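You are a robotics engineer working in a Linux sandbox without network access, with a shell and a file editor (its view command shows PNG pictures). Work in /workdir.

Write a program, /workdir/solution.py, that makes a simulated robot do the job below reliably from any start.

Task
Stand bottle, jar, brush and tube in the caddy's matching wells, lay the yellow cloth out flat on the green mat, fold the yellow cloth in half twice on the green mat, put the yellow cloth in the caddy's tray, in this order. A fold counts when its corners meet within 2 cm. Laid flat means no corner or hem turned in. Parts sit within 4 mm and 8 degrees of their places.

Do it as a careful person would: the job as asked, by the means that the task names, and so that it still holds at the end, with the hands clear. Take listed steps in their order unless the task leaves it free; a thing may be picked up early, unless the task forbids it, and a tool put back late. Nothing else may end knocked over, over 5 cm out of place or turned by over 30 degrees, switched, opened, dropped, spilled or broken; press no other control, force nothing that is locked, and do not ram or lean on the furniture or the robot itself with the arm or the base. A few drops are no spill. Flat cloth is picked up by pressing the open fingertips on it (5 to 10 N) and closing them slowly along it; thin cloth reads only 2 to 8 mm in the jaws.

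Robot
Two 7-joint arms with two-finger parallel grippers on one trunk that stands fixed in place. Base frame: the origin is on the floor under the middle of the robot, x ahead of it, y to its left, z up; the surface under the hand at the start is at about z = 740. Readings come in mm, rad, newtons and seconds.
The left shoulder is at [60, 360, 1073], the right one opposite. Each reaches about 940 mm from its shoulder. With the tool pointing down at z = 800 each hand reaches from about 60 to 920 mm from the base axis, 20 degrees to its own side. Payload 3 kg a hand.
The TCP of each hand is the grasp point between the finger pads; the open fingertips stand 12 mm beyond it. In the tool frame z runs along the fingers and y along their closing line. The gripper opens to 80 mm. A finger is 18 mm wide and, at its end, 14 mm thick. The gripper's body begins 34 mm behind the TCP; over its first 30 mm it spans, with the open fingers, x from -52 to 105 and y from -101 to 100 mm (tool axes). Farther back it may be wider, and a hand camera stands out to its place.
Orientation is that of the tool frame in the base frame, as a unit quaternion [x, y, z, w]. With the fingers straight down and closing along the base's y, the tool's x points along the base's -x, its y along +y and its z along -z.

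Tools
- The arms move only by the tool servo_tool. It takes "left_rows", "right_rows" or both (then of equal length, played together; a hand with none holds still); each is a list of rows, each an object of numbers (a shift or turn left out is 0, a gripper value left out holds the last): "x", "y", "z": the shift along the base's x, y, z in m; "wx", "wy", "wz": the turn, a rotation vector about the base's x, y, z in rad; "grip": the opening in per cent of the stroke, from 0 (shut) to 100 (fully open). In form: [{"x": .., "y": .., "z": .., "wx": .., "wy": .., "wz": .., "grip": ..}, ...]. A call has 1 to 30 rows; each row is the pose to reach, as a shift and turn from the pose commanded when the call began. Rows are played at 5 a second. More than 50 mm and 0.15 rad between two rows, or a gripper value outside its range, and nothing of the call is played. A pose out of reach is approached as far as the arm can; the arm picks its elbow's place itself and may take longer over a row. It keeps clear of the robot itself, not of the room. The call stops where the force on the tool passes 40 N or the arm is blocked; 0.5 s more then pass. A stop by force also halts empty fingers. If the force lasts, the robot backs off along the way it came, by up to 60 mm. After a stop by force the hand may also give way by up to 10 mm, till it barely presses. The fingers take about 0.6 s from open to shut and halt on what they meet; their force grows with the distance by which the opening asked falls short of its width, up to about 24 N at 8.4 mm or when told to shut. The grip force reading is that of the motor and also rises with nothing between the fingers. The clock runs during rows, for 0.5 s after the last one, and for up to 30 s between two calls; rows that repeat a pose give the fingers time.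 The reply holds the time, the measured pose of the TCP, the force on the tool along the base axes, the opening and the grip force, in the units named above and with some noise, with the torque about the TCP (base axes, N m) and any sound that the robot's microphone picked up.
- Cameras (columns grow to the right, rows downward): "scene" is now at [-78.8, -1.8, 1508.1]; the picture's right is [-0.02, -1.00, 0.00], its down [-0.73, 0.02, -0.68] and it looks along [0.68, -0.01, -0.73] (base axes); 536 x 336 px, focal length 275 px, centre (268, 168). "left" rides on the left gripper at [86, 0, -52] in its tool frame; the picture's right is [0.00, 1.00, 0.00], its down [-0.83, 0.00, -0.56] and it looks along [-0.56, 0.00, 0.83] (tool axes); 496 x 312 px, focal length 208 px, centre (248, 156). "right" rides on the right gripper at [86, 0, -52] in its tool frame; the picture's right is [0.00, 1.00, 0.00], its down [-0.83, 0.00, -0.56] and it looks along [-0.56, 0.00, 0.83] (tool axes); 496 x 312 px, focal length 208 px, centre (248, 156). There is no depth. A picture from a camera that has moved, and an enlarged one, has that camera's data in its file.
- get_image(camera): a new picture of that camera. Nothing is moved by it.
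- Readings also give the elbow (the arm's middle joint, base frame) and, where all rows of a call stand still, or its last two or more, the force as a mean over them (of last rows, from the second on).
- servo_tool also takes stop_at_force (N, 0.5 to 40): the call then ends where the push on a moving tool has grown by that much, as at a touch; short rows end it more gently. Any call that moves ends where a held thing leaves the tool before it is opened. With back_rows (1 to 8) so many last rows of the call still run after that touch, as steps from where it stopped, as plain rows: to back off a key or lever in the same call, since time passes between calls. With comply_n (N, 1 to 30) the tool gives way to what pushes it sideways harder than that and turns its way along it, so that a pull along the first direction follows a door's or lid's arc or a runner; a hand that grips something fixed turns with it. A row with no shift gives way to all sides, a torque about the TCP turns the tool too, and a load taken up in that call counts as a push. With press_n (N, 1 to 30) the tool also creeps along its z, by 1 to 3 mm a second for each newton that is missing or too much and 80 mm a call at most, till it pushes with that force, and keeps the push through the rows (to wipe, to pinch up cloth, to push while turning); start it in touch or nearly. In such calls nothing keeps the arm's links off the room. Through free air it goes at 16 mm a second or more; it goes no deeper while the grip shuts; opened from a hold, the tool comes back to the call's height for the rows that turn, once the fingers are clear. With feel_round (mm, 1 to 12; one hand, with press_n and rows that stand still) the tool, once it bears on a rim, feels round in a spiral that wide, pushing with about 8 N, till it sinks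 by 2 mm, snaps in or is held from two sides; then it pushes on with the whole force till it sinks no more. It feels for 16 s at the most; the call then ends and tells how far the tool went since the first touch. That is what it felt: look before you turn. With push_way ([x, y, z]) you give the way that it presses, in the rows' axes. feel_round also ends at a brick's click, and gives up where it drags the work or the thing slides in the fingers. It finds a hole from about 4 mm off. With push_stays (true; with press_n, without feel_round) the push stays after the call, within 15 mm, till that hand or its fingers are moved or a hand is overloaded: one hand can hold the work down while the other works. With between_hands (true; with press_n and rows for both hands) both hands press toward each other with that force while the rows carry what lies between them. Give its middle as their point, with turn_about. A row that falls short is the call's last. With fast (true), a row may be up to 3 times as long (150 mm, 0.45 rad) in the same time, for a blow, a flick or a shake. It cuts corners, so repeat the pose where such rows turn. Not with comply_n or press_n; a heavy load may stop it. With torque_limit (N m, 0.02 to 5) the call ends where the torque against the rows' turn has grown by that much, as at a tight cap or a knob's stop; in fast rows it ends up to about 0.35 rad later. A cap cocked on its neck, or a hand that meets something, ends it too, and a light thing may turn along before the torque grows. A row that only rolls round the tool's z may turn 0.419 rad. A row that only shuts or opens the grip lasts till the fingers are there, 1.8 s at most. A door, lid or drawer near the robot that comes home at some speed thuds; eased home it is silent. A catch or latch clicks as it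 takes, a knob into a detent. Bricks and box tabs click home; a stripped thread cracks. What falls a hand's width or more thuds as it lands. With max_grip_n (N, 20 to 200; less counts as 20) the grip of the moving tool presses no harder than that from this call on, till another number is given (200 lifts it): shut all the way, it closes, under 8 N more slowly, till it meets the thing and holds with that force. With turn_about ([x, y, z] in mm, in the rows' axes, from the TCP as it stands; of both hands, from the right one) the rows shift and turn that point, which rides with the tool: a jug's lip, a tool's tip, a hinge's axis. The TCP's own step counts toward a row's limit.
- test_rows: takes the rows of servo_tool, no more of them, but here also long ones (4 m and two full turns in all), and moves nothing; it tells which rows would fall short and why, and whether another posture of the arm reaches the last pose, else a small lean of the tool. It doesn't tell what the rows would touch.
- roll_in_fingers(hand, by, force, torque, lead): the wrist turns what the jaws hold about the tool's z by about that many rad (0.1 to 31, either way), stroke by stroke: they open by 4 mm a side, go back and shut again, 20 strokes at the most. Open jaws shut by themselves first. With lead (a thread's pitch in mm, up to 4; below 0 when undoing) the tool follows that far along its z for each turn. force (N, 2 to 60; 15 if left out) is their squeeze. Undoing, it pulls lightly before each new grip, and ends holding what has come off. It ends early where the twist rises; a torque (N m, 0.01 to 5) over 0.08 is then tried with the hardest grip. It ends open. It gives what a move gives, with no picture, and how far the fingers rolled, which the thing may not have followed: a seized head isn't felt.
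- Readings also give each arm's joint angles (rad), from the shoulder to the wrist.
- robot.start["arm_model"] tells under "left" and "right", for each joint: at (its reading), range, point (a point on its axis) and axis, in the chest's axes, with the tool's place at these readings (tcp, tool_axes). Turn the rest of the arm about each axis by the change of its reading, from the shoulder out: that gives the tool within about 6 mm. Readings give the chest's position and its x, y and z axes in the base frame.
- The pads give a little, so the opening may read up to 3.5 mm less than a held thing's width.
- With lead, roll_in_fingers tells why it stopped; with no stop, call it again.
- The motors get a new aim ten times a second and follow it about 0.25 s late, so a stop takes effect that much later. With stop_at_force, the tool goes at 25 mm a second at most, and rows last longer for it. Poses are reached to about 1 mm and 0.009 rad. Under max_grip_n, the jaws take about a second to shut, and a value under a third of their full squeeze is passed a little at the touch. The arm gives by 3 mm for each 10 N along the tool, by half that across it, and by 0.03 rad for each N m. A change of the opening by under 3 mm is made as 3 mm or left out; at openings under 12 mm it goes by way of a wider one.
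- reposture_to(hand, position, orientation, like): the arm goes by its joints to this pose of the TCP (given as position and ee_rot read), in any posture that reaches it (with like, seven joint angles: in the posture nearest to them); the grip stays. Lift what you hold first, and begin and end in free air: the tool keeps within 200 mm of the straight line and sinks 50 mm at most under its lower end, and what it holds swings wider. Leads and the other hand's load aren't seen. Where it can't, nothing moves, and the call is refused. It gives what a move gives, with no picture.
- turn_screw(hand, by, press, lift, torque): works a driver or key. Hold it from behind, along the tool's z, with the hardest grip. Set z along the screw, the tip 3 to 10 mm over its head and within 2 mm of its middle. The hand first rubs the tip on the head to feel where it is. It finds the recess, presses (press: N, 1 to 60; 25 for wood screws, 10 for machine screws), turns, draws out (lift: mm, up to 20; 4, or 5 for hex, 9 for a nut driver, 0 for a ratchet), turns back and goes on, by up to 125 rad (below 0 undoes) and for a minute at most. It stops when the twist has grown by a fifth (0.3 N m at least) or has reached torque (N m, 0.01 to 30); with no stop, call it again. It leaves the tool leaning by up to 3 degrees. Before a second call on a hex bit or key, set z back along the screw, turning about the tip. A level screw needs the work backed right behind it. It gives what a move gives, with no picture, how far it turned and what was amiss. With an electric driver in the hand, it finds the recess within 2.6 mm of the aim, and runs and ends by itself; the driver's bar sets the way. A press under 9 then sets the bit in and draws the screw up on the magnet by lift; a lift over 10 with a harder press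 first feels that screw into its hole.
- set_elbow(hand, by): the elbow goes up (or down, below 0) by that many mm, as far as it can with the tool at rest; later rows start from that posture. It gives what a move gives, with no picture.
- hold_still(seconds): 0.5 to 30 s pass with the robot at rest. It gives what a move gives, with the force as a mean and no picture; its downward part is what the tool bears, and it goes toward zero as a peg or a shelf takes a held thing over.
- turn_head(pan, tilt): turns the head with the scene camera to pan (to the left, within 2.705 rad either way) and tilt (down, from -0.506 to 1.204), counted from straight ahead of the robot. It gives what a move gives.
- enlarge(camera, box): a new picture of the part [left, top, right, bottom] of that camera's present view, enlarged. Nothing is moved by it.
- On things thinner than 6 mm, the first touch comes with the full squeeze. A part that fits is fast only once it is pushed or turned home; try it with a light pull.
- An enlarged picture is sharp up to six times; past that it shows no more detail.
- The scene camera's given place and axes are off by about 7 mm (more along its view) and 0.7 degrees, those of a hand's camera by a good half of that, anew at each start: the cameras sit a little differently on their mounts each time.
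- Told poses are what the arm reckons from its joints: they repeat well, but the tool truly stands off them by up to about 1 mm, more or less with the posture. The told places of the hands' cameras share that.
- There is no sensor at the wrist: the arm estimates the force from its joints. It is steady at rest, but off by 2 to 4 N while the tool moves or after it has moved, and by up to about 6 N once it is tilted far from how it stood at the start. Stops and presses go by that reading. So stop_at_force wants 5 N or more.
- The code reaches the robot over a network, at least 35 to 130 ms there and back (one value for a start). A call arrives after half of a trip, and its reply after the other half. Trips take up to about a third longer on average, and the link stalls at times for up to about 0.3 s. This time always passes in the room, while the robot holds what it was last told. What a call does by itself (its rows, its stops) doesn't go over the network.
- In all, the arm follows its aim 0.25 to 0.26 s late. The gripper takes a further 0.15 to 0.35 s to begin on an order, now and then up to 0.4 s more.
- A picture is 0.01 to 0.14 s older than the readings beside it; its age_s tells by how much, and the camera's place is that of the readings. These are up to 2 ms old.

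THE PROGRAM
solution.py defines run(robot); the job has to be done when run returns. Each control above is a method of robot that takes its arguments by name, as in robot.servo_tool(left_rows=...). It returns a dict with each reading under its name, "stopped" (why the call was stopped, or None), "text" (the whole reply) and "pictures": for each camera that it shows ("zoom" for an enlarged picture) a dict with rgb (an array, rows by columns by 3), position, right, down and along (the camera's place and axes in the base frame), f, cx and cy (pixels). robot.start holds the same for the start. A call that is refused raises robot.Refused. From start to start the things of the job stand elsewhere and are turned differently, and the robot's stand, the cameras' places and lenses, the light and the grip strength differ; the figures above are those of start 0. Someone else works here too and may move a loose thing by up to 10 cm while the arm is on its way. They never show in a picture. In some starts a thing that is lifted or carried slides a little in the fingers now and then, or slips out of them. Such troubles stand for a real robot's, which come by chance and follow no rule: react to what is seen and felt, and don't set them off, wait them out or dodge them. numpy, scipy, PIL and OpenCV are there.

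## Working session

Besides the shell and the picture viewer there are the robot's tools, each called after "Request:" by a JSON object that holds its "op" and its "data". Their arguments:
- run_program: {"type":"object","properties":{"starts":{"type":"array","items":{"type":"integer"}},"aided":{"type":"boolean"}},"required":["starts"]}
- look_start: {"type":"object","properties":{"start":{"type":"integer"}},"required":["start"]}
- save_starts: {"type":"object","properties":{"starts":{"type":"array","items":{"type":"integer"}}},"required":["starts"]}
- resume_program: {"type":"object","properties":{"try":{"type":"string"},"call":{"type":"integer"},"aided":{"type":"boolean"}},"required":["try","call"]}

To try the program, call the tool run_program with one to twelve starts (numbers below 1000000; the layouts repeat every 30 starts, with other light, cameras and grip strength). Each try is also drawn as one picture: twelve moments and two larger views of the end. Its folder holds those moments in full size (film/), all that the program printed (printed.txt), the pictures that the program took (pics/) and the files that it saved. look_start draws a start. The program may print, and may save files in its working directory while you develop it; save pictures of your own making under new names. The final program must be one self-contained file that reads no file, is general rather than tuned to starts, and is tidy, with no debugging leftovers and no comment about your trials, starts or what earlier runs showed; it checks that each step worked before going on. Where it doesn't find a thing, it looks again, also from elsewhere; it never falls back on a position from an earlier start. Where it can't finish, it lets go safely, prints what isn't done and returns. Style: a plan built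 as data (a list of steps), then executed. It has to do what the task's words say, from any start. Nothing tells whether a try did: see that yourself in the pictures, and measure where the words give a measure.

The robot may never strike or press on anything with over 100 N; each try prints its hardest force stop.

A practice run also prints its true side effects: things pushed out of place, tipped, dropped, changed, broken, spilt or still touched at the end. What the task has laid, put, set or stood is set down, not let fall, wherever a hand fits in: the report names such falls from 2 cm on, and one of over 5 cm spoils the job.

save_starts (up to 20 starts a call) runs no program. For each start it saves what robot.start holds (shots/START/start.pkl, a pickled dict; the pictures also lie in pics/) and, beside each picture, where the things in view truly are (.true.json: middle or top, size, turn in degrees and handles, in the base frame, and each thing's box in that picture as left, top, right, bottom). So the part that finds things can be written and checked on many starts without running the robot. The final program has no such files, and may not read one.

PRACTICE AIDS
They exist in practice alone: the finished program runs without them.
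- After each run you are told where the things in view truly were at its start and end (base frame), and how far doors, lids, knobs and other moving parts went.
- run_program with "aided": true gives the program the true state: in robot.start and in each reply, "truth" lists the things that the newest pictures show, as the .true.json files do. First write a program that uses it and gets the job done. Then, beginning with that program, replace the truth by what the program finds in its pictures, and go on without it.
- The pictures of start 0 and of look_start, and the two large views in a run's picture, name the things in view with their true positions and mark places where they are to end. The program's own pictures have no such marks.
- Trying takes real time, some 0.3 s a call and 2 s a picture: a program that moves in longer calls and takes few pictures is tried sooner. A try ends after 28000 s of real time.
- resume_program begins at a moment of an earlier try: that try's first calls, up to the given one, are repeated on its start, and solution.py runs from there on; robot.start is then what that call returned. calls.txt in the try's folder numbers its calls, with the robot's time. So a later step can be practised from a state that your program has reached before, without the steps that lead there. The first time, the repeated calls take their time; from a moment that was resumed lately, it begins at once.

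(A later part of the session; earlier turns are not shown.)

```bash
cd /workdir && cat src/60_fold.py
```

```text
# ---------------------------------------------------------------- spreading, folding and putting away the cloth

# Ways of the hands across the mat, as (v, height).
FLICK = [(-70, 300), (5, 300), (80, 300), (60, 290), (20, 170), (-30, 125), (-70, 90), (-105, 55)]
UP_OVER_THE_EDGE = [(-225, 100), (-150, 55), (-45, 22)]
OVER_THE_EDGE = [(-235, 290), (-235, 110)]
ACROSS_AND_BACK = [(-215, 75), (-150, 55), (0, 70), (70, 65), (45, 90), (-10, 65), (-40, 22)]
MOST_THROWS = 8
BACK_DEPTH, BACK_GAP = 28.0, 10.0
INTO_THE_TRAY = [(175, 36), (145, 52), (70, 52), (10, 34), (-42, 26)]


class Folding(Holding):
    """All edges are laid towards the mat's near side, with the left hand at the caddy's end."""

    def __init__(self, bench):
        super().__init__(bench)
        self.cloth = None
        self.throws, self.last, self.is_turned = 0, None, False

    def lane(self, u):
        return Frame(self.bench.mat.at(u, 0), self.bench.mat.angle)

    def survey(self):
        """Looks for the cloth from above the mat, and from further along it where it does not show whole."""
        mat, sights = self.bench.mat, []
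        self.bench.park(LEFT) if self.arms.span() > 320 else self.bench.park(*HANDS)
        for u, v in ((-130, -150), (-330, -150), (70, -120), (-130, -20), (-330, 0)):
            self.bench.travel({RIGHT: reaching(RIGHT, pose(mat.at(u, v, 330), mat.angle + np.pi / 2))})
            self.arms.unwind(RIGHT)
            with suppress(Setback):
                rough = Silhouette(self.cameras.look(RIGHT), mat.origin, 700)
                margins = rough.outline + 30 * unit(rough.outline - rough.middle)
                sights.append(Silhouette(self.cameras.look(RIGHT, margins), rough.middle, 300))
                if sights[-1].is_border.all():
                    break
        if not sights:
            raise Setback("the cloth is not in sight")
        self.cloth = max(sights, key=lambda cloth: (cloth.is_border.all(), cloth.area))
        true_cloth(mat, "survey"); shape(self)  #D
        return self.cloth

    def edge(self, outward):
        """The tips at both ends of the edge that faces that way, each for its hand."""
        outline = self.cloth.outline
        return {hand: outline[np.argmax(outline @ (outward + SIDEWAYS[hand] * across(outward)))] for hand in HANDS}

    def is_whole(self, tips):
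        """Whether the tips are the clean corners of a straight edge of full length."""
        edge = edge_between(tips)
        try:
            corners = np.array([self.cloth.corner(-edge.v, SIDEWAYS[hand] * edge.u) for hand in HANDS])
        except Setback:
            return False
        line = np.linspace(*corners, 15)[2:-2]
        is_straight = self.cloth.covers(line + 24 * edge.v).all() and not self.cloth.covers(line - 26 * edge.v).any()
        if self.cloth.area > 0.85 * SIDE ** 2:
            with suppress(Setback):
                square = self.cloth.quadrilateral()
                nearest = np.argmin(np.linalg.norm(square - corners[:, None], axis=2), axis=1)
                log(" square gaps", self.cloth.gaps(square[nearest]))  #D
                if self.cloth.gaps(square[nearest]).max() > 14:
                    return False
        log(" whole", apart(*corners), self.cloth.gaps(corners), is_straight)  #D
        return is_straight and -48 < apart(*corners) - SIDE < 25 and self.cloth.gaps(corners).max() < 11

    def take_hem(self):
        """Pinches up the hem at some way from a corner, if it can where the cloth lies single."""
        choices = self.cloth.hem_pinches() + self.cloth.inner_pinches()
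        pinches = list(islice(filter(None, (self.fitted(RIGHT, pinch) for pinch in choices)), 5))
        for number, pinch in enumerate(pinches):
            for deeper in (0, 18):
                pinch = replace(pinch, point=pinch.point - deeper * pinch.outward)
                self.bench.travel({RIGHT: reaching(RIGHT, pinch.pose(80))}, {RIGHT: pinch.opening})
                if not self.pinch({RIGHT: pinch}):
                    if self.arms.width(RIGHT) < SINGLE_PLEAT or number >= min(3, len(pinches) - 1):
                        return
                    self.release(RIGHT)
                    break
        raise Setback("the cloth could not be pinched up")

    def trail_lowest_corner(self):
        """Lets the cloth hang from the right hand and draws its lowest corner out on the mat."""
        start, top = self.arms.position(RIGHT), self.bench.mat.at(-270, 70, 420)
        self.held[RIGHT].lean = 0.0
        self.carry({RIGHT: [level(start, TABLE + 300), level(start, TABLE + 420)]})
        self.held[RIGHT].yaw = np.pi / 2
        self.carry({RIGHT: [top]})
        self.arms.rest(1.0)
        self.cameras.look("scene"); true_cloth(self.bench.mat, "hang")  #D
        self.carry({RIGHT: [top - way * LEFTWARD - drop * UP for way, drop in ((0, 60), (50, 110), (170, 205), (335, 290))]})
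        return top - 100 * LEFTWARD

    def trail_next_corner(self):
        """Draws the cloth away from the robot between both hands, so that a corner next to the left one trails."""
        lane = Frame(self.bench.mat.at(-276, -136) + 170 * LEFTWARD, heading(-LEFTWARD))
        self.held[LEFT].yaw, self.held[LEFT].lean = -np.pi / 2, 0.0
        self.carry({hand: [self.arms.position(hand) + rise * UP, lane.at(u, 40, 300)]
                    for hand, rise, u in ((LEFT, 150, 0), (RIGHT, 60, 250))})
        span = self.stretch(420) - 10
        self.cameras.look("scene"); true_cloth(self.bench.mat, "curtain")  #D
        self.carry({hand: [lane.at(u, v, height) for v, height in ((0, 260), (30, 200), (160, 140))]
                    for hand, u in ((LEFT, 0), (RIGHT, span))})
        self.held[LEFT].lean = 0.45
        self.carry({LEFT: [lane.at(0, 262, 48)], RIGHT: [lane.at(span, 262, 25)]})
        self.release(RIGHT)
        return lane.at(170, 90)

    def find_an_edge(self):
        """Ends with two neighbouring corners of the crumpled cloth in the hands."""
        self.take_hem()
        self.take_tip(LEFT, self.trail_lowest_corner(), LEFTWARD)
        self.take_tip(RIGHT, self.trail_next_corner(), -AHEAD)

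    def hang(self, frame):
        """Lets the cloth hang taut between the hands, and gives their distance."""
        self.swing_round(frame)
        return self.stretch(280) - 6

    def trail_side(self):
        """Draws the held edge towards the caddy, so that the side at the right hand trails along the near side."""
        mat = self.bench.mat

        def station(u, turn, span):
            return Frame(mat.at(u, -138) - span / 2 * towards(mat.angle - turn), mat.angle - turn)

        span = self.hang(station(80, 0.7, 230))
        self.arms.rest(1.0)
        self.cameras.look("scene"); true_cloth(self.bench.mat, "preside")  #D
        self.lead([(station(u, turn, span), height)
                   for u, turn, height in ((55, 0.75, 240), (-60, 1.1, 130), (-165, 1.5, 45), (-208, 1.62, 20))], span, 25)
        self.unpinch()
        self.throws = 0

    def throw_flat(self, tips):
        """Takes an edge, swings the opposite one out and lets the cloth settle."""
        lane = self.lane(-125)
        self.throws += 1
        self.take_edge(tips)
        span = self.hang(Frame(lane.at(0, -50), lane.angle))
        self.flick(abreast(lane, span, FLICK))
        self.carry(abreast(lane, span, [(-122, 20)]), step=20)
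        self.unpinch()

    def turn_over(self, tips):
        """Draws the cloth up over the table's edge with its other face on top, and lays the held end back on it."""
        lane = self.lane(-130)
        self.take_edge(tips)
        span = self.hang(Frame(lane.at(0, -120), lane.angle))
        self.carry(abreast(lane, span, OVER_THE_EDGE))
        self.carry(abreast(lane, span, ACROSS_AND_BACK), step=25)
        self.unpinch()

    def smooth(self, index, corner):
        """Strokes out a corner that is turned in. The corner is where it should lie."""
        crease = self.cloth.outline[np.argmin(np.linalg.norm(self.cloth.outline - corner, axis=1))]
        diagonal = self.lane(0).u * [-1, 1, 1, -1][index] + self.lane(0).v * [-1, -1, 1, 1][index]
        outward, depth = unit(corner - crease + 6 * diagonal), np.clip(apart(corner, crease) + 3, 16, 45)
        start = crease - (depth + 28) * outward
        room = (self.bench.mat.local(start)[1] + self.bench.mat_half[1] - 12) / max(-outward @ self.bench.mat.v, 0.01)
        self.stroke([[LEFT], [RIGHT], [RIGHT], HANDS][index], start, outward, min(2 * depth + 20, STROKE - 12, room))

    def turned_in(self):
        """The corners that are turned in, by their index, each where it should lie."""
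        corners = self.corners(self.cloth)
        tips = np.array([self.cloth.tip(corner - self.cloth.middle) for corner in corners])
        gaps, sharpness = self.cloth.gaps(corners), self.cloth.sharpness(tips)
        shortfalls = [[(SIDE - apart(corners[i], corners[(i + way) % 4]), unit(corners[i] - corners[(i + way) % 4]))
                       for way in (1, -1)] for i in range(4)]
        log(" sharp", sharpness * 100, "gaps", gaps)  #D
        return {i: corners[i] + sum(np.clip(short - 4, 0, 35) * way for short, way in shortfalls[i]) for i in range(4)
                if gaps[i] > 12 or (gaps[i] > 7 and sharpness[i] < 0.68) or max(short for short, _ in shortfalls[i]) > 18}

    def smooth_corners(self, corners):
        for index, corner in corners.items():
            log("ACT iron" + "abcd"[index])  #D
            with suppress(Setback):
                self.bench.park(RIGHT if index != 1 else LEFT)
                self.smooth(index, corner)

    def smooth_near_corners(self):
        left, right = self.corners(self.survey())[:2]
        ends = np.array([left, right]) + np.outer([-1, 1], np.clip(SIDE - 4 - apart(left, right), 0, 35) * unit(right - left))
        self.smooth_corners({index: end for index, end in enumerate(ends) if self.cloth.gaps(ends)[index] > 5})

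    def lay_out(self):
        """Does what brings the cloth nearer to lying flat, from how it lies and what was done last."""
        near, side = self.edge(-self.bench.mat.v), self.edge(-self.bench.mat.u)
        last, self.last = self.last, None
        flaws = None
        if last and self.throws < MOST_THROWS and self.cloth.area > 0.72 * SIDE ** 2:
            with suppress(Setback):
                flaws = self.turned_in()
        if flaws is None:
            if self.throws < MOST_THROWS and self.cloth.area > 0.4 * SIDE ** 2 and self.is_whole(near):
                log("ACT near")  #D
                self.throw_flat(near)
                self.is_turned = False
            else:
                log("ACT spread")  #D
                self.find_an_edge()
                self.trail_side()
                return
        elif last == "throw" and flaws.keys() - {2}:
            self.smooth_corners({index: corner for index, corner in flaws.items() if index != 2})
            self.last = "smooth"
            return
        elif flaws and not self.is_turned:
            log("ACT flip")  #D
            self.turn_over(near)
            with suppress(Setback):
                self.smooth_near_corners()
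            self.survey()
            log("ACT near")  #D
            self.throw_flat(self.edge(-self.bench.mat.v))
            self.is_turned = True
        else:
            log("ACT side")  #D
            self.throw_flat(side)
            self.is_turned = False
        self.last = "throw"

    def corners(self, cloth):
        """The corners, from the near one at the caddy's end on, counterclockwise."""
        corners = cloth.quadrilateral()
        return np.roll(corners, -np.argmin(corners @ (self.bench.mat.u + self.bench.mat.v)), 0)

    def crease(self, grasp, quarter_turns):
        """The frame of a line that halves the cloth, and the pinches on its ends."""
        corners = np.roll(self.corners(self.cloth), quarter_turns, 0)
        ends = {LEFT: (corners[0] + corners[3]) / 2, RIGHT: (corners[1] + corners[2]) / 2}
        return edge_between(ends), {hand: grasp.pinch(hand, edge_between(ends), ends[hand]) for hand in HANDS}

    def fold(self, grasp, quarter_turns):
        """Lifts the crease, so that the halves hang back to back, and draws them up over the table's edge together."""
        lane = self.lane(-161)
        crease, pinches = self.crease(grasp, quarter_turns)

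        def aim(hand, pinch, attempt):
            cloth = self.look(hand, pinch.point, 200)
            corners = [cloth.corner(sign * crease.v, SIDEWAYS[hand] * crease.u) for sign in (-1, 1)]
            return replace(grasp.pinch(hand, crease, np.mean(corners, 0)), opening=grasp.opening + 3 * attempt)

        self.throws = MOST_THROWS
        self.take(pinches, 160, aim)
        span = self.arms.span()
        self.carry({hand: [level(self.arms.position(hand), TABLE + 175)] for hand in HANDS}, step=20)
        self.cameras.look("scene"); true_cloth(self.bench.mat, "lifted")  #D
        self.lead(arc(self.held_edge(), Frame(lane.at(0, UP_OVER_THE_EDGE[0][0]), lane.angle), 175), span, 15, grasp.carried)
        self.cameras.look("scene"); true_cloth(self.bench.mat, "preedge")  #D
        self.carry(abreast(lane, span, UP_OVER_THE_EDGE), step=20)
        self.cameras.look("scene"); true_cloth(self.bench.mat, "drawn")  #D
        self.wipe_off(lane.v)

    def take_back(self):
        """Holds the packet down with one finger, and sweeps its back up against it with the other."""
        def astride_back(cloth, attempt=0):
            _, _, right, left = self.corners(cloth)
            back = Frame((left + right) / 2, heading(right - left))
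            depth = BACK_DEPTH + 3 * attempt
            return Pinch(back.at(0, (BACK_GAP - depth) / 2), back.v, depth + BACK_GAP, back.angle)

        def aim(hand, pinch, attempt):
            self.arms.shift([hand], -45 * towards(pinch.yaw))
            return astride_back(self.look(hand, pinch.point, 200), attempt)

        self.take({RIGHT: astride_back(self.cloth)}, 170, aim, self.scoop)

    def put_away(self):
        """Takes the packet by its back, turns it on the mat and draws it over the rim into the tray."""
        self.bench.survey_caddy()
        self.bench.park(LEFT)
        self.take_back()
        tray, held, start = self.bench.caddy, self.held[RIGHT], self.arms.position(RIGHT)
        turn = arc(Frame(start - 50 * held.outward, held.yaw), Frame(tray.at(240, -8), tray.angle + np.pi / 2), 28)
        self.arms.move({RIGHT: [reaching(RIGHT, pose(frame.at(0, 50, height), frame.angle)) for frame, height in turn]},
                       step=15, gently=True)
        self.cameras.look("scene"); true_cloth(self.bench.mat, "turned")  #D
        held.yaw, held.lean, held.outward = turn[-1][0].angle, 0.0, -tray.u
        self.carry({RIGHT: [tray.at(u, -8, height) for u, height in INTO_THE_TRAY]}, step=15)
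        self.cameras.look("scene"); true_cloth(self.bench.mat, "drawn")  #D
        self.wipe_off(-tray.u, 20)

    def expect(self, length, width, slack):
        """Looks whether the cloth lies on the mat as a rectangle of that size, and gives its corners."""
        corners = self.survey().quadrilateral()
        sides = np.sort(np.linalg.norm(corners - np.roll(corners, 1, 0), axis=1))
        if np.abs(sides - [width, width, length, length]).max() > slack:
            raise Setback(f"the sides of the cloth measure {', '.join(f'{side:.0f}' for side in sides)} mm")
        if self.cloth.strays(corners) > slack - 2:
            raise Setback("a hem of the cloth is out of line")
        if not self.bench.is_over_mat(corners, 12):
            raise Setback("the cloth does not lie wholly on the mat")
        return corners

    def check_flat(self):
        corners = self.expect(SIDE, SIDE, 20)
        tips = np.array([self.cloth.tip(corner - self.cloth.middle) for corner in corners])
        gaps = self.cloth.gaps(corners)
        log(" sharp", self.cloth.sharpness(tips) * 100)  #D
        if ((gaps > 16) | ((gaps > 9) & (self.cloth.sharpness(tips) < 0.66))).any():
            raise Setback("a corner of the cloth is turned in")
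        if self.cloth.area < 0.965 * SIDE ** 2:
            raise Setback("the cloth lies in pleats")
        self.fitted_together(self.crease(LONG_CREASE, 0)[1])

    def check_half(self):
        self.expect(SIDE, SIDE / 2, 24)
        self.fitted_together(self.crease(SHORT_CREASE, 1)[1])

    def check_quarter(self):
        self.expect(SIDE / 2, SIDE / 2, 28)
        close_ups(self, RIGHT, 1)  #D

    def check_put_away(self):
        tray = self.bench.caddy
        self.bench.park(*HANDS)
        self.bench.travel({LEFT: pose(tray.at(0, -20, 240), tray.angle + np.pi / 2)})
        rough = Silhouette(self.cameras.look(LEFT), tray.origin, 300, height=FLOOR + 4)
        margins = rough.outline + 30 * unit(rough.outline - rough.middle)
        self.cloth = Silhouette(self.cameras.look(LEFT, margins), rough.middle, 300, height=FLOOR + 4)
        true_cloth(tray, "intray"); shape(self)  #D
        if np.abs(tray.local(self.cloth.outline)).max() > TRAY_HALF:
            raise Setback("the cloth does not lie within the tray")
```

```bash
cd /workdir && cat src/90_run.py; cat dev/build.sh; cat dev/x_cloth.py; cat dev/x_flat.py; cat dev/old/50_hold_stroke.py dev/old/60_fold_stroke.py
```

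```text
# ---------------------------------------------------------------- the plan

TIME_LIMIT = 3000.0


@dataclass
class Step:
    """Both act and check raise a Setback where something is amiss."""
    name: str
    act: Callable
    check: Callable
    tries: int
    builds_on_last: bool = False


def make_plan(bench, stowing, folding):
    return [
        Step("find the mat, the caddy and the items", bench.look_round, bench.survey_caddy, 4),
        *[Step(f"stand the {item.name} in its well", partial(stowing.stand, item), partial(stowing.check, item),
               tries=12, builds_on_last=item is not ITEMS[0]) for item in ITEMS],
        Step("find the cloth", bench.survey_mat, folding.survey, 3),
        Step("lay the cloth out flat on the mat", folding.lay_out, folding.check_flat, 40),
        Step("fold the cloth in half", partial(folding.fold, LONG_CREASE, 0), folding.check_half, 10, builds_on_last=True),
        Step("fold the cloth in half again", partial(folding.fold, SHORT_CREASE, 1), folding.check_quarter, 8, builds_on_last=True),
        Step("put the cloth in the tray", folding.put_away, folding.check_put_away, 6, builds_on_last=True),
        Step("leave all items in their wells", stowing.restore, partial(stowing.check, ITEMS[-1]), 6),
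    ]


def succeeds(robot, name, *actions):
    try:
        for action in actions:
            action()
    except (Setback, robot.Refused) as trouble:
        setback(name, trouble)  #D
        return False
    return True


def execute(robot, plan, arms, recover):
    """Works through the plan. After a setback it goes back to the last step whose result is still there."""
    index = 0
    while index < len(plan) and plan[index].tries > 0 and arms.readings["time"] < TIME_LIMIT:
        step = plan[index]
        step.tries -= 1
        if succeeds(robot, step.name, step.act):
            if succeeds(robot, step.name, step.check):
                done(step.name, arms)  #D
                index += 1
                continue
        else:
            succeeds(robot, "let go", recover)
            if not step.builds_on_last and succeeds(robot, step.name, step.check):
                index += 1
                continue
        while plan[index].builds_on_last and not succeeds(robot, plan[index - 1].name, plan[index - 1].check):
            index -= 1
    return plan[index:]


def run(robot):
    robot = prepare(robot)  #D
    bench = Bench(robot)
    stowing, folding = Stowing(bench), Folding(bench)
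    plan = make_plan(bench, stowing, folding)
    plan = trimmed(plan, bench, folding)  #D
    left_over = execute(robot, plan, bench.arms, folding.let_go)
    succeeds(robot, "let go", folding.let_go)
    print("Not done: " + "; ".join(step.name for step in left_over) if left_over else "All is done.")
#!/bin/bash
# dev/build.sh [extra.py]: dev build (with logging);  dev/build.sh final : clean build
cd /workdir
if [ "$1" = final ]; then cat src/*.py | grep -v '#D$' > solution.py
else cat src/*.py dev/dbg.py dev/ids.py "$@" > solution.py; fi
python -m py_compile solution.py
TIME_LIMIT=1250; LOOPS=3
def VARIANT(s):
    k=[0,1,2,3,4,5,7,8,9,13,17,24].index(s)%4
    return {'SHORT_CREASE':replace(SHORT_CREASE,opening=[70.,56.][k%2],press=[10.,18.][k//2]),'LONG_CREASE':replace(LONG_CREASE,opening=[50.,44.][k%2])}
# lay-out only: after a flat result, lay out again from a new spread
def VARIANT(s): return {'STROKE_PRESS':[5.,10.][[0,1,2,3,4,5,7,8,9,13,17,24].index(s)%2]}
TIME_LIMIT=750
def run(robot):
    robot=prepare(robot); bench=Bench(robot); DBG['bench']=bench; f=Folding(bench); A=bench.arms
    bench.look_round(); bench.survey_caddy(); bench.survey_mat(); bench.bodies={i:Body(i,bench.caddy.at(*i.well,FLOOR),UP) for i in ITEMS}; f.survey()
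    while A.readings['time']<TIME_LIMIT:
        if not succeeds(robot,'lay',f.lay_out): succeeds(robot,'let go',f.let_go)
        if succeeds(robot,'lay',f.check_flat): done('lay the cloth out flat',A); f.throws=MOST_THROWS
# ---------------------------------------------------------------- holding the cloth

AHEAD, LEFTWARD = towards(0.0), towards(np.pi / 2)
SINGLE_PLEAT = 2.8
STROKE_PRESS = 5.0
ASTRIDE = Grasp(np.pi / 4, 21.5, (21.5, 21.5), 40.0, (0.12, 0.12))
CURTAIN = replace(ASTRIDE, slant=0.58)
LONG_CREASE = Grasp(0.0, 16.0, (-3.5, 0.0), 50.0, (0.0, 0.0))
SHORT_CREASE = Grasp(0.0, 13.0, (-1.5, -1.5), 70.0, (0.1, 0.36), (0.12, 0.05))


def edge_between(corners):
    return Frame(corners[LEFT], heading(corners[RIGHT] - corners[LEFT]))


def abreast(frame, span, profile):
    """Ways for both hands, on either side of the frame's origin, through (v, height) pairs."""
    return {hand: [frame.at(SIDEWAYS[hand] * span / 2, v, height) for v, height in profile] for hand in HANDS}


def arc(start, end, height):
    """Stations from one frame to another."""
    turn = wrapped(end.angle - start.angle)
    return [(Frame(start.origin + t * (end.origin - start.origin), start.angle + t * turn), height)
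            for t in np.linspace(0, 1, 7)]


class Holding:
    """Pinches the cloth up from the table, carries it and lets it go."""

    def __init__(self, bench):
        self.bench, self.arms, self.cameras = bench, bench.arms, bench.cameras
        self.held = {}

    def look(self, hand, near, half, cell=1.0):
        view = self.cameras.look(hand)
        true_cloth(self.bench.mat, sys._getframe(1).f_code.co_name.strip("<>"))  #D
        return Silhouette(view, near, half, cell)

    def fitted(self, hand, pinch, beside=None):
        """The pinch, turned and leant as little as it takes to reach it and to keep clear of all; or None."""
        changes = [(askew, lean) for askew in (0.0, 0.25, -0.25, 0.5, -0.5)
                   for lean in (pinch.lean, 0.0, 0.12, -0.12, 0.24, -0.24, 0.33, -0.36, -0.5)]
        for askew, lean in sorted(changes, key=lambda change: 1.5 * abs(change[0]) + abs(change[1] - pinch.lean)):
            for yaw in yaw_choices(hand, pinch.point, pinch.yaw + askew):
                choice = replace(pinch, yaw=yaw, lean=lean)
                if self._is_feasible(hand, choice, beside):
                    return choice
        return None

    def _is_feasible(self, hand, pinch, beside):
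        body, fingers = hand_points(pinch.pose(14), pinch.opening)
        return (within_reach(hand, pinch.pose(14), 4) and self.bench.room(np.vstack([body, fingers])) > 8
                and self.bench.mat.local(pinch.point)[1] > -self.bench.mat_half[1]
                and (beside is None or min(gap_between({hand: pinch.pose(h), OTHER[hand]: beside}) for h in (14, 62)) > 12))

    def pinch(self, pinches):
        """Presses the open fingertips on the cloth and closes them along it. Gives the hands that caught nothing."""
        press = min(p.press for p in pinches.values())
        self._press(pinches, press)
        return self._shut(pinches, press)

    def scoop(self, pinches, press=6.0):
        """The same, but the inner finger stays where it is, and the outer one comes to it."""
        self._press(pinches, press)
        self._slide_outer_fingers(pinches, lambda p: np.linspace(p.opening, 12, 8), press)
        self.cameras.look("scene"); true_cloth(self.bench.mat, "scooped")  #D
        return self._shut(pinches, press)

    def _slide_outer_fingers(self, pinches, widths, press):
        rows = {hand: [dict(zip("xyz", map(float, (width - self.arms.width(hand)) / 2000 * p.outward)),
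                            grip=float(100 * width / STROKE)) for width in widths(p)] for hand, p in pinches.items()}
        self.arms.play(rows, press_n=press)

    def _press(self, pinches, press):
        openings = {hand: p.opening for hand, p in pinches.items()}
        self.arms.move({hand: p.pose(42) for hand, p in pinches.items()}, step=20, opening=openings)
        self.arms.move({hand: p.pose(22) for hand, p in pinches.items()}, step=5, stop_at_force=15, may_stop=True)
        self.arms.jaws({hand: [opening] * 6 for hand, opening in openings.items()}, press_n=press)

    def _shut(self, pinches, press):
        zs = [self.arms.height(hand) for hand in pinches]  #D
        self.arms.jaws({hand: [0, 0] for hand in pinches}, press_n=press, max_grip_n=20)
        self.arms.shift(pinches, 10 * UP, step=5, may_stop=True)
        self.arms.jaws({hand: [0, 0] for hand in pinches}, max_grip_n=200)
        self.cameras.look("scene"); true_cloth(self.bench.mat, "pinched")  #D
        for z, (hand, p) in zip(zs, pinches.items()): log(" pinch", hand, self.arms.readings["time"], self.bench.mat.local(p.point), p.opening, "lean", p.lean, "z", z, "w", self.arms.width(hand), self.arms.squeeze(hand), "OK" if self.arms.holds(hand) else "MISS")  #D
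        self.held.update({hand: p for hand, p in pinches.items() if self.arms.holds(hand)})
        return [hand for hand in pinches if hand not in self.held]

    def stroke(self, start, end, cloth):
        """One hand holds the cloth down while the shut fingertips of the other stroke it from start to end."""
        hand, pin, first, last = self._stroke_poses(start, end, cloth)
        poses = {hand: first, OTHER[hand]: pin}
        log(" stroke", hand, self.bench.mat.local(start), self.bench.mat.local(end), "pin", self.bench.mat.local(pin), first[3:], pin[3:])  #D
        self.bench.travel({h: shifted(p, 45 * UP) for h, p in poses.items()}, dict.fromkeys(HANDS, 0))
        self.arms.move({h: shifted(p, 20 * UP) for h, p in poses.items()}, step=20)
        self.arms.move(poses, step=5, stop_at_force=15, may_stop=True)
        self.arms.jaws({OTHER[hand]: [0] * 5}, press_n=15, push_stays=True)
        way = np.linspace(first, last, int(apart(first, last) / 8) + 2)
        self.arms.follow({hand: [first] * 4 + list(way)}, press_n=STROKE_PRESS, may_stop=True)
        log("  stroked", *[(self.bench.mat.local(self.arms.position(h)).round().tolist(), round(self.arms.height(h), 1), self.arms.force(h).tolist()) for h in poses])  #D
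        self.arms.shift(HANDS, 45 * UP, step=15)
        self.cameras.look("scene"); true_cloth(self.bench.mat, "stroked")  #D

    def _stroke_poses(self, start, end, cloth):
        """The stroking hand, the pose of the other, and the first and last pose of the stroke."""
        course, choices = heading(end - start), []
        for hand, turn, distance, askew in product(HANDS, (0, 0.3, -0.3, 0.6, -0.6), (140, 165, 190), (0, 0.5, -0.5, 1, -1, 1.5, -1.5)):
            pin = level(start - distance * towards(course + turn), TABLE + 20)
            if cloth.covers(circle(pin, 15)).all() and SIDEWAYS[hand] * (start - pin) @ self.bench.mat.u > -40:
                choices.append((3 * abs(turn) + distance / 60 + abs(askew), hand, pin, course + turn, askew))
        for _, hand, point, line, askew in sorted(choices, key=lambda choice: choice[0]):
            for pin_yaw, yaw in product(yaw_choices(OTHER[hand], point, line), yaw_choices(hand, end, line + np.pi + askew)):
                with suppress(Setback):
                    pin = reaching(OTHER[hand], pose(point, pin_yaw))
                    way = [reaching(hand, pose(place, yaw)) for place in np.linspace(start, end, 4) * [1, 1, 0] + pin[2] * UP]
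                    hands = np.vstack([part for p in (pin, *way) for part in hand_points(shifted(p, -6 * UP), 0)])
                    if (max(np.hypot(*p[3:5]) for p in (pin, *way)) < 0.5 and self.bench.room(hands) > 8
                            and gap_between({hand: way[0], OTHER[hand]: pin}) > 14):
                        return hand, pin, way[0], way[-1]
        raise Setback("a part of the cloth lies out of reach")

    def take_tip(self, hand, near, direction):
        """Pinches astride the tip that points that way, further in after each miss."""
        pinch = Pinch(near, direction, STROKE, heading(-direction))
        for attempt in range(3):
            for height, half in ((150, 200), (70, 90))[min(attempt, 1):]:
                self.bench.travel({hand: reaching(hand, pinch.pose(height))})
                cloth = self.look(hand, pinch.point, half)
                pinch = cloth.corner_pinch(cloth.tip(direction), 40 + 6 * attempt, 10 + 3 * attempt)
                log(" tip", self.bench.mat.local(pinch.point), round(np.degrees(heading(pinch.outward))), round(apart(pinch.point, self.arms.position(OTHER[hand]))))  #D
                pinch = self.fitted(hand, pinch, beside=self.arms.pose(OTHER[hand]))
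                if pinch is None:
                    raise Setback("a tip of the cloth lies out of reach")
            if not self.pinch({hand: pinch}):
                return
        raise Setback("a tip of the cloth could not be pinched up")

    def fitted_together(self, pinches):
        pinches = dict(pinches)
        for hand in pinches:
            beside = pinches[OTHER[hand]].pose(14) if OTHER[hand] in pinches else self.arms.pose(OTHER[hand])
            pinches[hand] = self.fitted(hand, pinches[hand], beside)
            if pinches[hand] is None:
                raise Setback("the cloth lies out of reach")
        return pinches

    def take(self, pinches, height, aim, pinch=None):
        """Hovers over the pinches, aims each of them anew from its picture and pinches; again after a miss."""
        for attempt in range(4):
            hovering = {hand: reaching(hand, p.pose(height)) for hand, p in self.fitted_together(pinches).items()}
            self.bench.travel(hovering, dict.fromkeys(pinches, 60))
            aimed = {hand: aim(hand, p, attempt) for hand, p in pinches.items()}
            if any(apart(aimed[hand].point, pinches[hand].point) > 35 for hand in aimed):
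                raise Setback("the cloth is no longer where it lay")
            pinches = {hand: aimed[hand] for hand in (pinch or self.pinch)(self.fitted_together(aimed))}
            if not pinches:
                return
        raise Setback("the cloth could not be pinched up")

    def take_edge(self, corners):
        """Pinches astride both corners of an edge."""
        edge = edge_between(corners)

        def aim(hand, pinch, attempt):
            corner = self.look(hand, pinch.point + 30 * pinch.outward, 70, 0.5).corner(-edge.v, SIDEWAYS[hand] * edge.u)
            return ASTRIDE.pinch(hand, edge, corner, 3 * attempt)

        self.take({hand: ASTRIDE.pinch(hand, edge, corner) for hand, corner in corners.items()}, 62, aim)

    def holding_pose(self, hand, point):
        return reaching(hand, self.held[hand].pose(point[2] - TABLE, point))

    def carry(self, ways, step=40.0):
        """Leads the holding hands through points."""
        self.arms.move({hand: [self.holding_pose(hand, point) for point in way] for hand, way in ways.items()},
                       step=step, gently=True)
        self.check_hold()

    def check_hold(self):
        if not all(self.arms.holds(hand) for hand in self.held):
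            raise Setback("the cloth slipped out of the fingers")

    def lead(self, stations, span, step=35.0, grasp=CURTAIN):
        """Leads the edge that both hands hold through stations: each a frame at the edge's middle and a height."""
< truncated lines 275-361 >
...d):
                return
# ---------------------------------------------------------------- spreading, folding and putting away the cloth

# Ways of the hands across the mat, as (v, height).
FLICK = [(-70, 300), (5, 300), (80, 300), (60, 290), (20, 170), (-30, 125), (-70, 90), (-105, 55)]
UP_OVER_THE_EDGE = [(-225, 100), (-150, 55), (-45, 22)]
OVER_THE_EDGE = [(-235, 290), (-235, 110)]
ACROSS_THE_MAT = [(-215, 75), (-150, 55), (0, 70), (85, 65), (75, 28)]
MOST_FLICKS = 6
BACK_DEPTH, BACK_GAP = 28.0, 10.0
INTO_THE_TRAY = [(175, 36), (145, 52), (70, 52), (10, 34), (-42, 26)]


class Folding(Holding):
    """All edges are laid towards the mat's near side, with the left hand at the caddy's end."""

    def __init__(self, bench):
        super().__init__(bench)
        self.cloth = None
        self.flicks = 0

    def lane(self, u):
        return Frame(self.bench.mat.at(u, 0), self.bench.mat.angle)

    def survey(self):
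        """Looks for the cloth from above the mat, and from further along it where it does not show whole."""
        mat, sights = self.bench.mat, []
        self.bench.park(LEFT) if self.arms.span() > 320 else self.bench.park(*HANDS)
        for u, v in ((-130, -150), (-330, -150), (70, -120), (-130, -20), (-330, 0)):
            self.bench.travel({RIGHT: reaching(RIGHT, pose(mat.at(u, v, 330), mat.angle + np.pi / 2))})
            self.arms.unwind(RIGHT)
            with suppress(Setback):
                rough = Silhouette(self.cameras.look(RIGHT), mat.origin, 700)
                margins = rough.outline + 30 * unit(rough.outline - rough.middle)
                sights.append(Silhouette(self.cameras.look(RIGHT, margins), rough.middle, 300))
                if sights[-1].is_border.all():
                    break
        if not sights:
            raise Setback("the cloth is not in sight")
        self.cloth = max(sights, key=lambda cloth: (cloth.is_border.all(), cloth.area))
        true_cloth(mat, "survey"); shape(self)  #D
        return self.cloth

    def edge(self, outward):
        """The tips at both ends of the edge that faces that way, each for its hand."""
        outline = self.cloth.outline
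        return {hand: outline[np.argmax(outline @ (outward + SIDEWAYS[hand] * across(outward)))] for hand in HANDS}

    def is_whole(self, tips):
        """Whether the tips are the clean corners of a straight edge of full length."""
        edge = edge_between(tips)
        try:
            corners = np.array([self.cloth.corner(-edge.v, SIDEWAYS[hand] * edge.u) for hand in HANDS])
        except Setback:
            return False
        line = np.linspace(*corners, 15)[2:-2]
        is_straight = self.cloth.covers(line + 24 * edge.v).all() and not self.cloth.covers(line - 26 * edge.v).any()
        if self.cloth.area > 0.85 * SIDE ** 2:
            with suppress(Setback):
                square = self.cloth.quadrilateral()
                nearest = np.argmin(np.linalg.norm(square - corners[:, None], axis=2), axis=1)
                log(" square gaps", self.cloth.gaps(square[nearest]))  #D
                if self.cloth.gaps(square[nearest]).max() > 14:
                    return False
        log(" whole", apart(*corners), self.cloth.gaps(corners), is_straight)  #D
        return is_straight and -48 < apart(*corners) - SIDE < 25 and self.cloth.gaps(corners).max() < 11

    def take_hem(self):
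        """Pinches up the hem at some way from a corner, if it can where the cloth lies single."""
        choices = self.cloth.hem_pinches() + self.cloth.inner_pinches()
        pinches = list(islice(filter(None, (self.fitted(RIGHT, pinch) for pinch in choices)), 5))
        for number, pinch in enumerate(pinches):
            for deeper in (0, 18):
                pinch = replace(pinch, point=pinch.point - deeper * pinch.outward)
                self.bench.travel({RIGHT: reaching(RIGHT, pinch.pose(80))}, {RIGHT: pinch.opening})
                if not self.pinch({RIGHT: pinch}):
                    if self.arms.width(RIGHT) < SINGLE_PLEAT or number >= min(3, len(pinches) - 1):
                        return
                    self.release(RIGHT)
                    break
        raise Setback("the cloth could not be pinched up")

    def trail_lowest_corner(self):
        """Lets the cloth hang from the right hand and draws its lowest corner out on the mat."""
        start, top = self.arms.position(RIGHT), self.bench.mat.at(-270, 70, 420)
        self.held[RIGHT].lean = 0.0
        self.carry({RIGHT: [level(start, TABLE + 300), level(start, TABLE + 420)]})
        self.held[RIGHT].yaw = np.pi / 2
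        self.carry({RIGHT: [top]})
        self.arms.rest(1.0)
        self.cameras.look("scene"); true_cloth(self.bench.mat, "hang")  #D
        self.carry({RIGHT: [top - way * LEFTWARD - drop * UP for way, drop in ((0, 60), (50, 110), (170, 205), (335, 290))]})
        return top - 100 * LEFTWARD

    def trail_next_corner(self):
        """Draws the cloth away from the robot between both hands, so that a corner next to the left one trails."""
        lane = Frame(self.bench.mat.at(-276, -136) + 170 * LEFTWARD, heading(-LEFTWARD))
        self.held[LEFT].yaw, self.held[LEFT].lean = -np.pi / 2, 0.0
        self.carry({hand: [self.arms.position(hand) + rise * UP, lane.at(u, 40, 300)]
                    for hand, rise, u in ((LEFT, 150, 0), (RIGHT, 60, 250))})
        span = self.stretch(420) - 10
        self.cameras.look("scene"); true_cloth(self.bench.mat, "curtain")  #D
        self.carry({hand: [lane.at(u, v, height) for v, height in ((0, 260), (30, 200), (160, 140))]
                    for hand, u in ((LEFT, 0), (RIGHT, span))})
        self.held[LEFT].lean = 0.45
        self.carry({LEFT: [lane.at(0, 262, 48)], RIGHT: [lane.at(span, 262, 25)]})
        self.release(RIGHT)
        return lane.at(170, 90)

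    def find_an_edge(self):
        """Ends with two neighbouring corners of the crumpled cloth in the hands."""
        self.take_hem()
        self.take_tip(LEFT, self.trail_lowest_corner(), LEFTWARD)
        self.take_tip(RIGHT, self.trail_next_corner(), -AHEAD)

    def hang(self, frame):
        """Lets the cloth hang taut between the hands, and gives their distance."""
        self.swing_round(frame)
        return self.stretch(280) - 6

    def trail_side(self):
        """Draws the held edge towards the caddy, so that the side at the right hand trails along the near side."""
        mat = self.bench.mat

        def station(u, turn, span):
            return Frame(mat.at(u, -138) - span / 2 * towards(mat.angle - turn), mat.angle - turn)

        span = self.hang(station(80, 0.7, 230))
        self.arms.rest(1.0)
        self.cameras.look("scene"); true_cloth(self.bench.mat, "preside")  #D
        self.lead([(station(u, turn, span), height)
                   for u, turn, height in ((55, 0.75, 240), (-60, 1.1, 130), (-165, 1.5, 45), (-208, 1.62, 20))], span, 25)
        self.unpinch()
        self.flicks = 0

    def throw_flat(self, tips):
        """Takes an edge, swings the opposite one out and lets the cloth settle."""
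        lane = self.lane(-125)
        self.flicks += 1
        self.take_edge(tips)
        span = self.hang(Frame(lane.at(0, -50), lane.angle))
        self.flick(abreast(lane, span, FLICK))
        self.carry(abreast(lane, span, [(-122, 20)]), step=20)
        self.unpinch()

    def turn_over(self, tips):
        """Takes an edge and draws the cloth up over the table's edge, with its other face on top."""
        lane = self.lane(-130)
        self.take_edge(tips)
        span = self.hang(Frame(lane.at(0, -120), lane.angle))
        self.carry(abreast(lane, span, OVER_THE_EDGE))
        self.carry(abreast(lane, span, ACROSS_THE_MAT), step=25)
        self.cameras.look("scene"); true_cloth(self.bench.mat, "drawn")  #D
        self.release(*HANDS)
        self.arms.shift(HANDS, 60 * UP - 20 * lane.v, step=20)

    def smooth(self, index):
        """Strokes a corner outwards, as far as it should reach."""
        corners = np.roll(self.corners(self.cloth), -index, 0)
        sides = corners[0] - corners[[1, 3]]
        outward = unit(unit(sides).sum(0))
        end = corners[0] + np.clip(SIDE - np.linalg.norm(sides, axis=1), 0, 40) @ unit(sides)
        start = corners[0] - np.clip(2 * self.cloth.gaps(corners)[0] + 45, 80, 140) * outward
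        while not self.bench.is_over_mat(end):
            end = end - 3 * outward
        self.stroke(start, end, self.cloth)

    def lay_out(self):
        """Does what brings the cloth nearer to lying flat, from how it lies."""
        near, side = self.edge(-self.bench.mat.v), self.edge(-self.bench.mat.u)
        is_open = self.cloth.area > 0.4 * SIDE ** 2 and self.flicks < MOST_FLICKS
        if is_open and self.flicks > 0 and self.is_whole(side):
            log("ACT side")  #D
            return self.throw_flat(side)
        if is_open and self.is_whole(near):
            log("ACT near")  #D
            return self.throw_flat(near)
        self.flicks += 1
        if self.flicks < MOST_FLICKS + 2 and self.cloth.area > 0.8 * SIDE ** 2:
            log("ACT turn")  #D
            self.take_edge(near)
        else:
            log("ACT spread")  #D
            self.find_an_edge()
        return self.trail_side()

    def corners(self, cloth):
        """The corners, from the near one at the caddy's end on, counterclockwise."""
        corners = cloth.quadrilateral()
        return np.roll(corners, -np.argmin(corners @ (self.bench.mat.u + self.bench.mat.v)), 0)

    def crease(self, grasp, quarter_turns):
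        """The frame of a line that halves the cloth, and the pinches on its ends."""
        corners = np.roll(self.corners(self.cloth), quarter_turns, 0)
        ends = {LEFT: (corners[0] + corners[3]) / 2, RIGHT: (corners[1] + corners[2]) / 2}
        return edge_between(ends), {hand: grasp.pinch(hand, edge_between(ends), ends[hand]) for hand in HANDS}

    def fold(self, grasp, quarter_turns):
        """Lifts the crease, so that the halves hang back to back, and draws them up over the table's edge together."""
        lane = self.lane(-161)
        crease, pinches = self.crease(grasp, quarter_turns)

        def aim(hand, pinch, attempt):
            cloth = self.look(hand, pinch.point, 200)
            corners = [cloth.corner(sign * crease.v, SIDEWAYS[hand] * crease.u) for sign in (-1, 1)]
            return replace(grasp.pinch(hand, crease, np.mean(corners, 0)), opening=grasp.opening + 3 * attempt)

        self.flicks = MOST_FLICKS + 2
        self.take(pinches, 160, aim)
        span = self.arms.span()
        self.carry({hand: [level(self.arms.position(hand), TABLE + 175)] for hand in HANDS}, step=20)
        self.cameras.look("scene"); true_cloth(self.bench.mat, "lifted")  #D
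        self.lead(arc(self.held_edge(), Frame(lane.at(0, UP_OVER_THE_EDGE[0][0]), lane.angle), 175), span, 15, grasp.carried)
        self.cameras.look("scene"); true_cloth(self.bench.mat, "preedge")  #D
        self.carry(abreast(lane, span, UP_OVER_THE_EDGE), step=20)
        self.cameras.look("scene"); true_cloth(self.bench.mat, "drawn")  #D
        self.wipe_off(lane.v)

    def take_back(self):
        """Holds the packet down with one finger, and sweeps its back up against it with the other."""
        def astride_back(cloth, attempt=0):
            _, _, right, left = self.corners(cloth)
            back = Frame((left + right) / 2, heading(right - left))
            depth = BACK_DEPTH + 3 * attempt
            return Pinch(back.at(0, (BACK_GAP - depth) / 2), back.v, depth + BACK_GAP, back.angle)

        def aim(hand, pinch, attempt):
            self.arms.shift([hand], -45 * towards(pinch.yaw))
            return astride_back(self.look(hand, pinch.point, 200), attempt)

        self.take({RIGHT: astride_back(self.cloth)}, 170, aim, self.scoop)

    def put_away(self):
        """Takes the packet by its back, turns it on the mat and draws it over the rim into the tray."""
        self.bench.survey_caddy()
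        self.bench.park(LEFT)
        self.take_back()
        tray, held, start = self.bench.caddy, self.held[RIGHT], self.arms.position(RIGHT)
        turn = arc(Frame(start - 50 * held.outward, held.yaw), Frame(tray.at(240, -8), tray.angle + np.pi / 2), 28)
        self.arms.move({RIGHT: [reaching(RIGHT, pose(frame.at(0, 50, height), frame.angle)) for frame, height in turn]},
                       step=15, gently=True)
        self.cameras.look("scene"); true_cloth(self.bench.mat, "turned")  #D
        held.yaw, held.lean, held.outward = turn[-1][0].angle, 0.0, -tray.u
        self.carry({RIGHT: [tray.at(u, -8, height) for u, height in INTO_THE_TRAY]}, step=15)
        self.cameras.look("scene"); true_cloth(self.bench.mat, "drawn")  #D
        self.wipe_off(-tray.u, 20)

    def expect(self, length, width, slack):
        """Looks whether the cloth lies on the mat as a rectangle of that size, and gives its corners."""
        corners = self.survey().quadrilateral()
        sides = np.sort(np.linalg.norm(corners - np.roll(corners, 1, 0), axis=1))
        if np.abs(sides - [width, width, length, length]).max() > slack:
            raise Setback(f"the sides of the cloth measure {', '.join(f'{side:.0f}' for side in sides)} mm")
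        if self.cloth.strays(corners) > slack - 2:
            raise Setback("a hem of the cloth is out of line")
        if not self.bench.is_over_mat(corners, 12):
            raise Setback("the cloth does not lie wholly on the mat")
        return corners

    def check_flat(self):
        corners = self.expect(SIDE, SIDE, 20)
        tips = np.array([self.cloth.tip(corner - self.cloth.middle) for corner in corners])
        gaps = self.cloth.gaps(corners)
        log(" sharp", self.cloth.sharpness(tips) * 100)  #D
        if ((gaps > 16) | ((gaps > 9) & (self.cloth.sharpness(tips) < 0.66))).any():
            raise Setback("a corner of the cloth is turned in")
        if self.cloth.area < 0.965 * SIDE ** 2:
            raise Setback("the cloth lies in pleats")
        self.fitted_together(self.crease(LONG_CREASE, 0)[1])

    def check_half(self):
        self.expect(SIDE, SIDE / 2, 24)
        self.fitted_together(self.crease(SHORT_CREASE, 1)[1])

    def check_quarter(self):
        self.expect(SIDE / 2, SIDE / 2, 28)
        close_ups(self, RIGHT, 1)  #D

    def check_put_away(self):
        tray = self.bench.caddy
        self.bench.park(*HANDS)
        self.bench.travel({LEFT: pose(tray.at(0, -20, 240), tray.angle + np.pi / 2)})
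        rough = Silhouette(self.cameras.look(LEFT), tray.origin, 300, height=FLOOR + 4)
        margins = rough.outline + 30 * unit(rough.outline - rough.middle)
        self.cloth = Silhouette(self.cameras.look(LEFT, margins), rough.middle, 300, height=FLOOR + 4)
        true_cloth(tray, "intray"); shape(self)  #D
        if np.abs(tray.local(self.cloth.outline)).max() > TRAY_HALF:
            raise Setback("the cloth does not lie within the tray")
```

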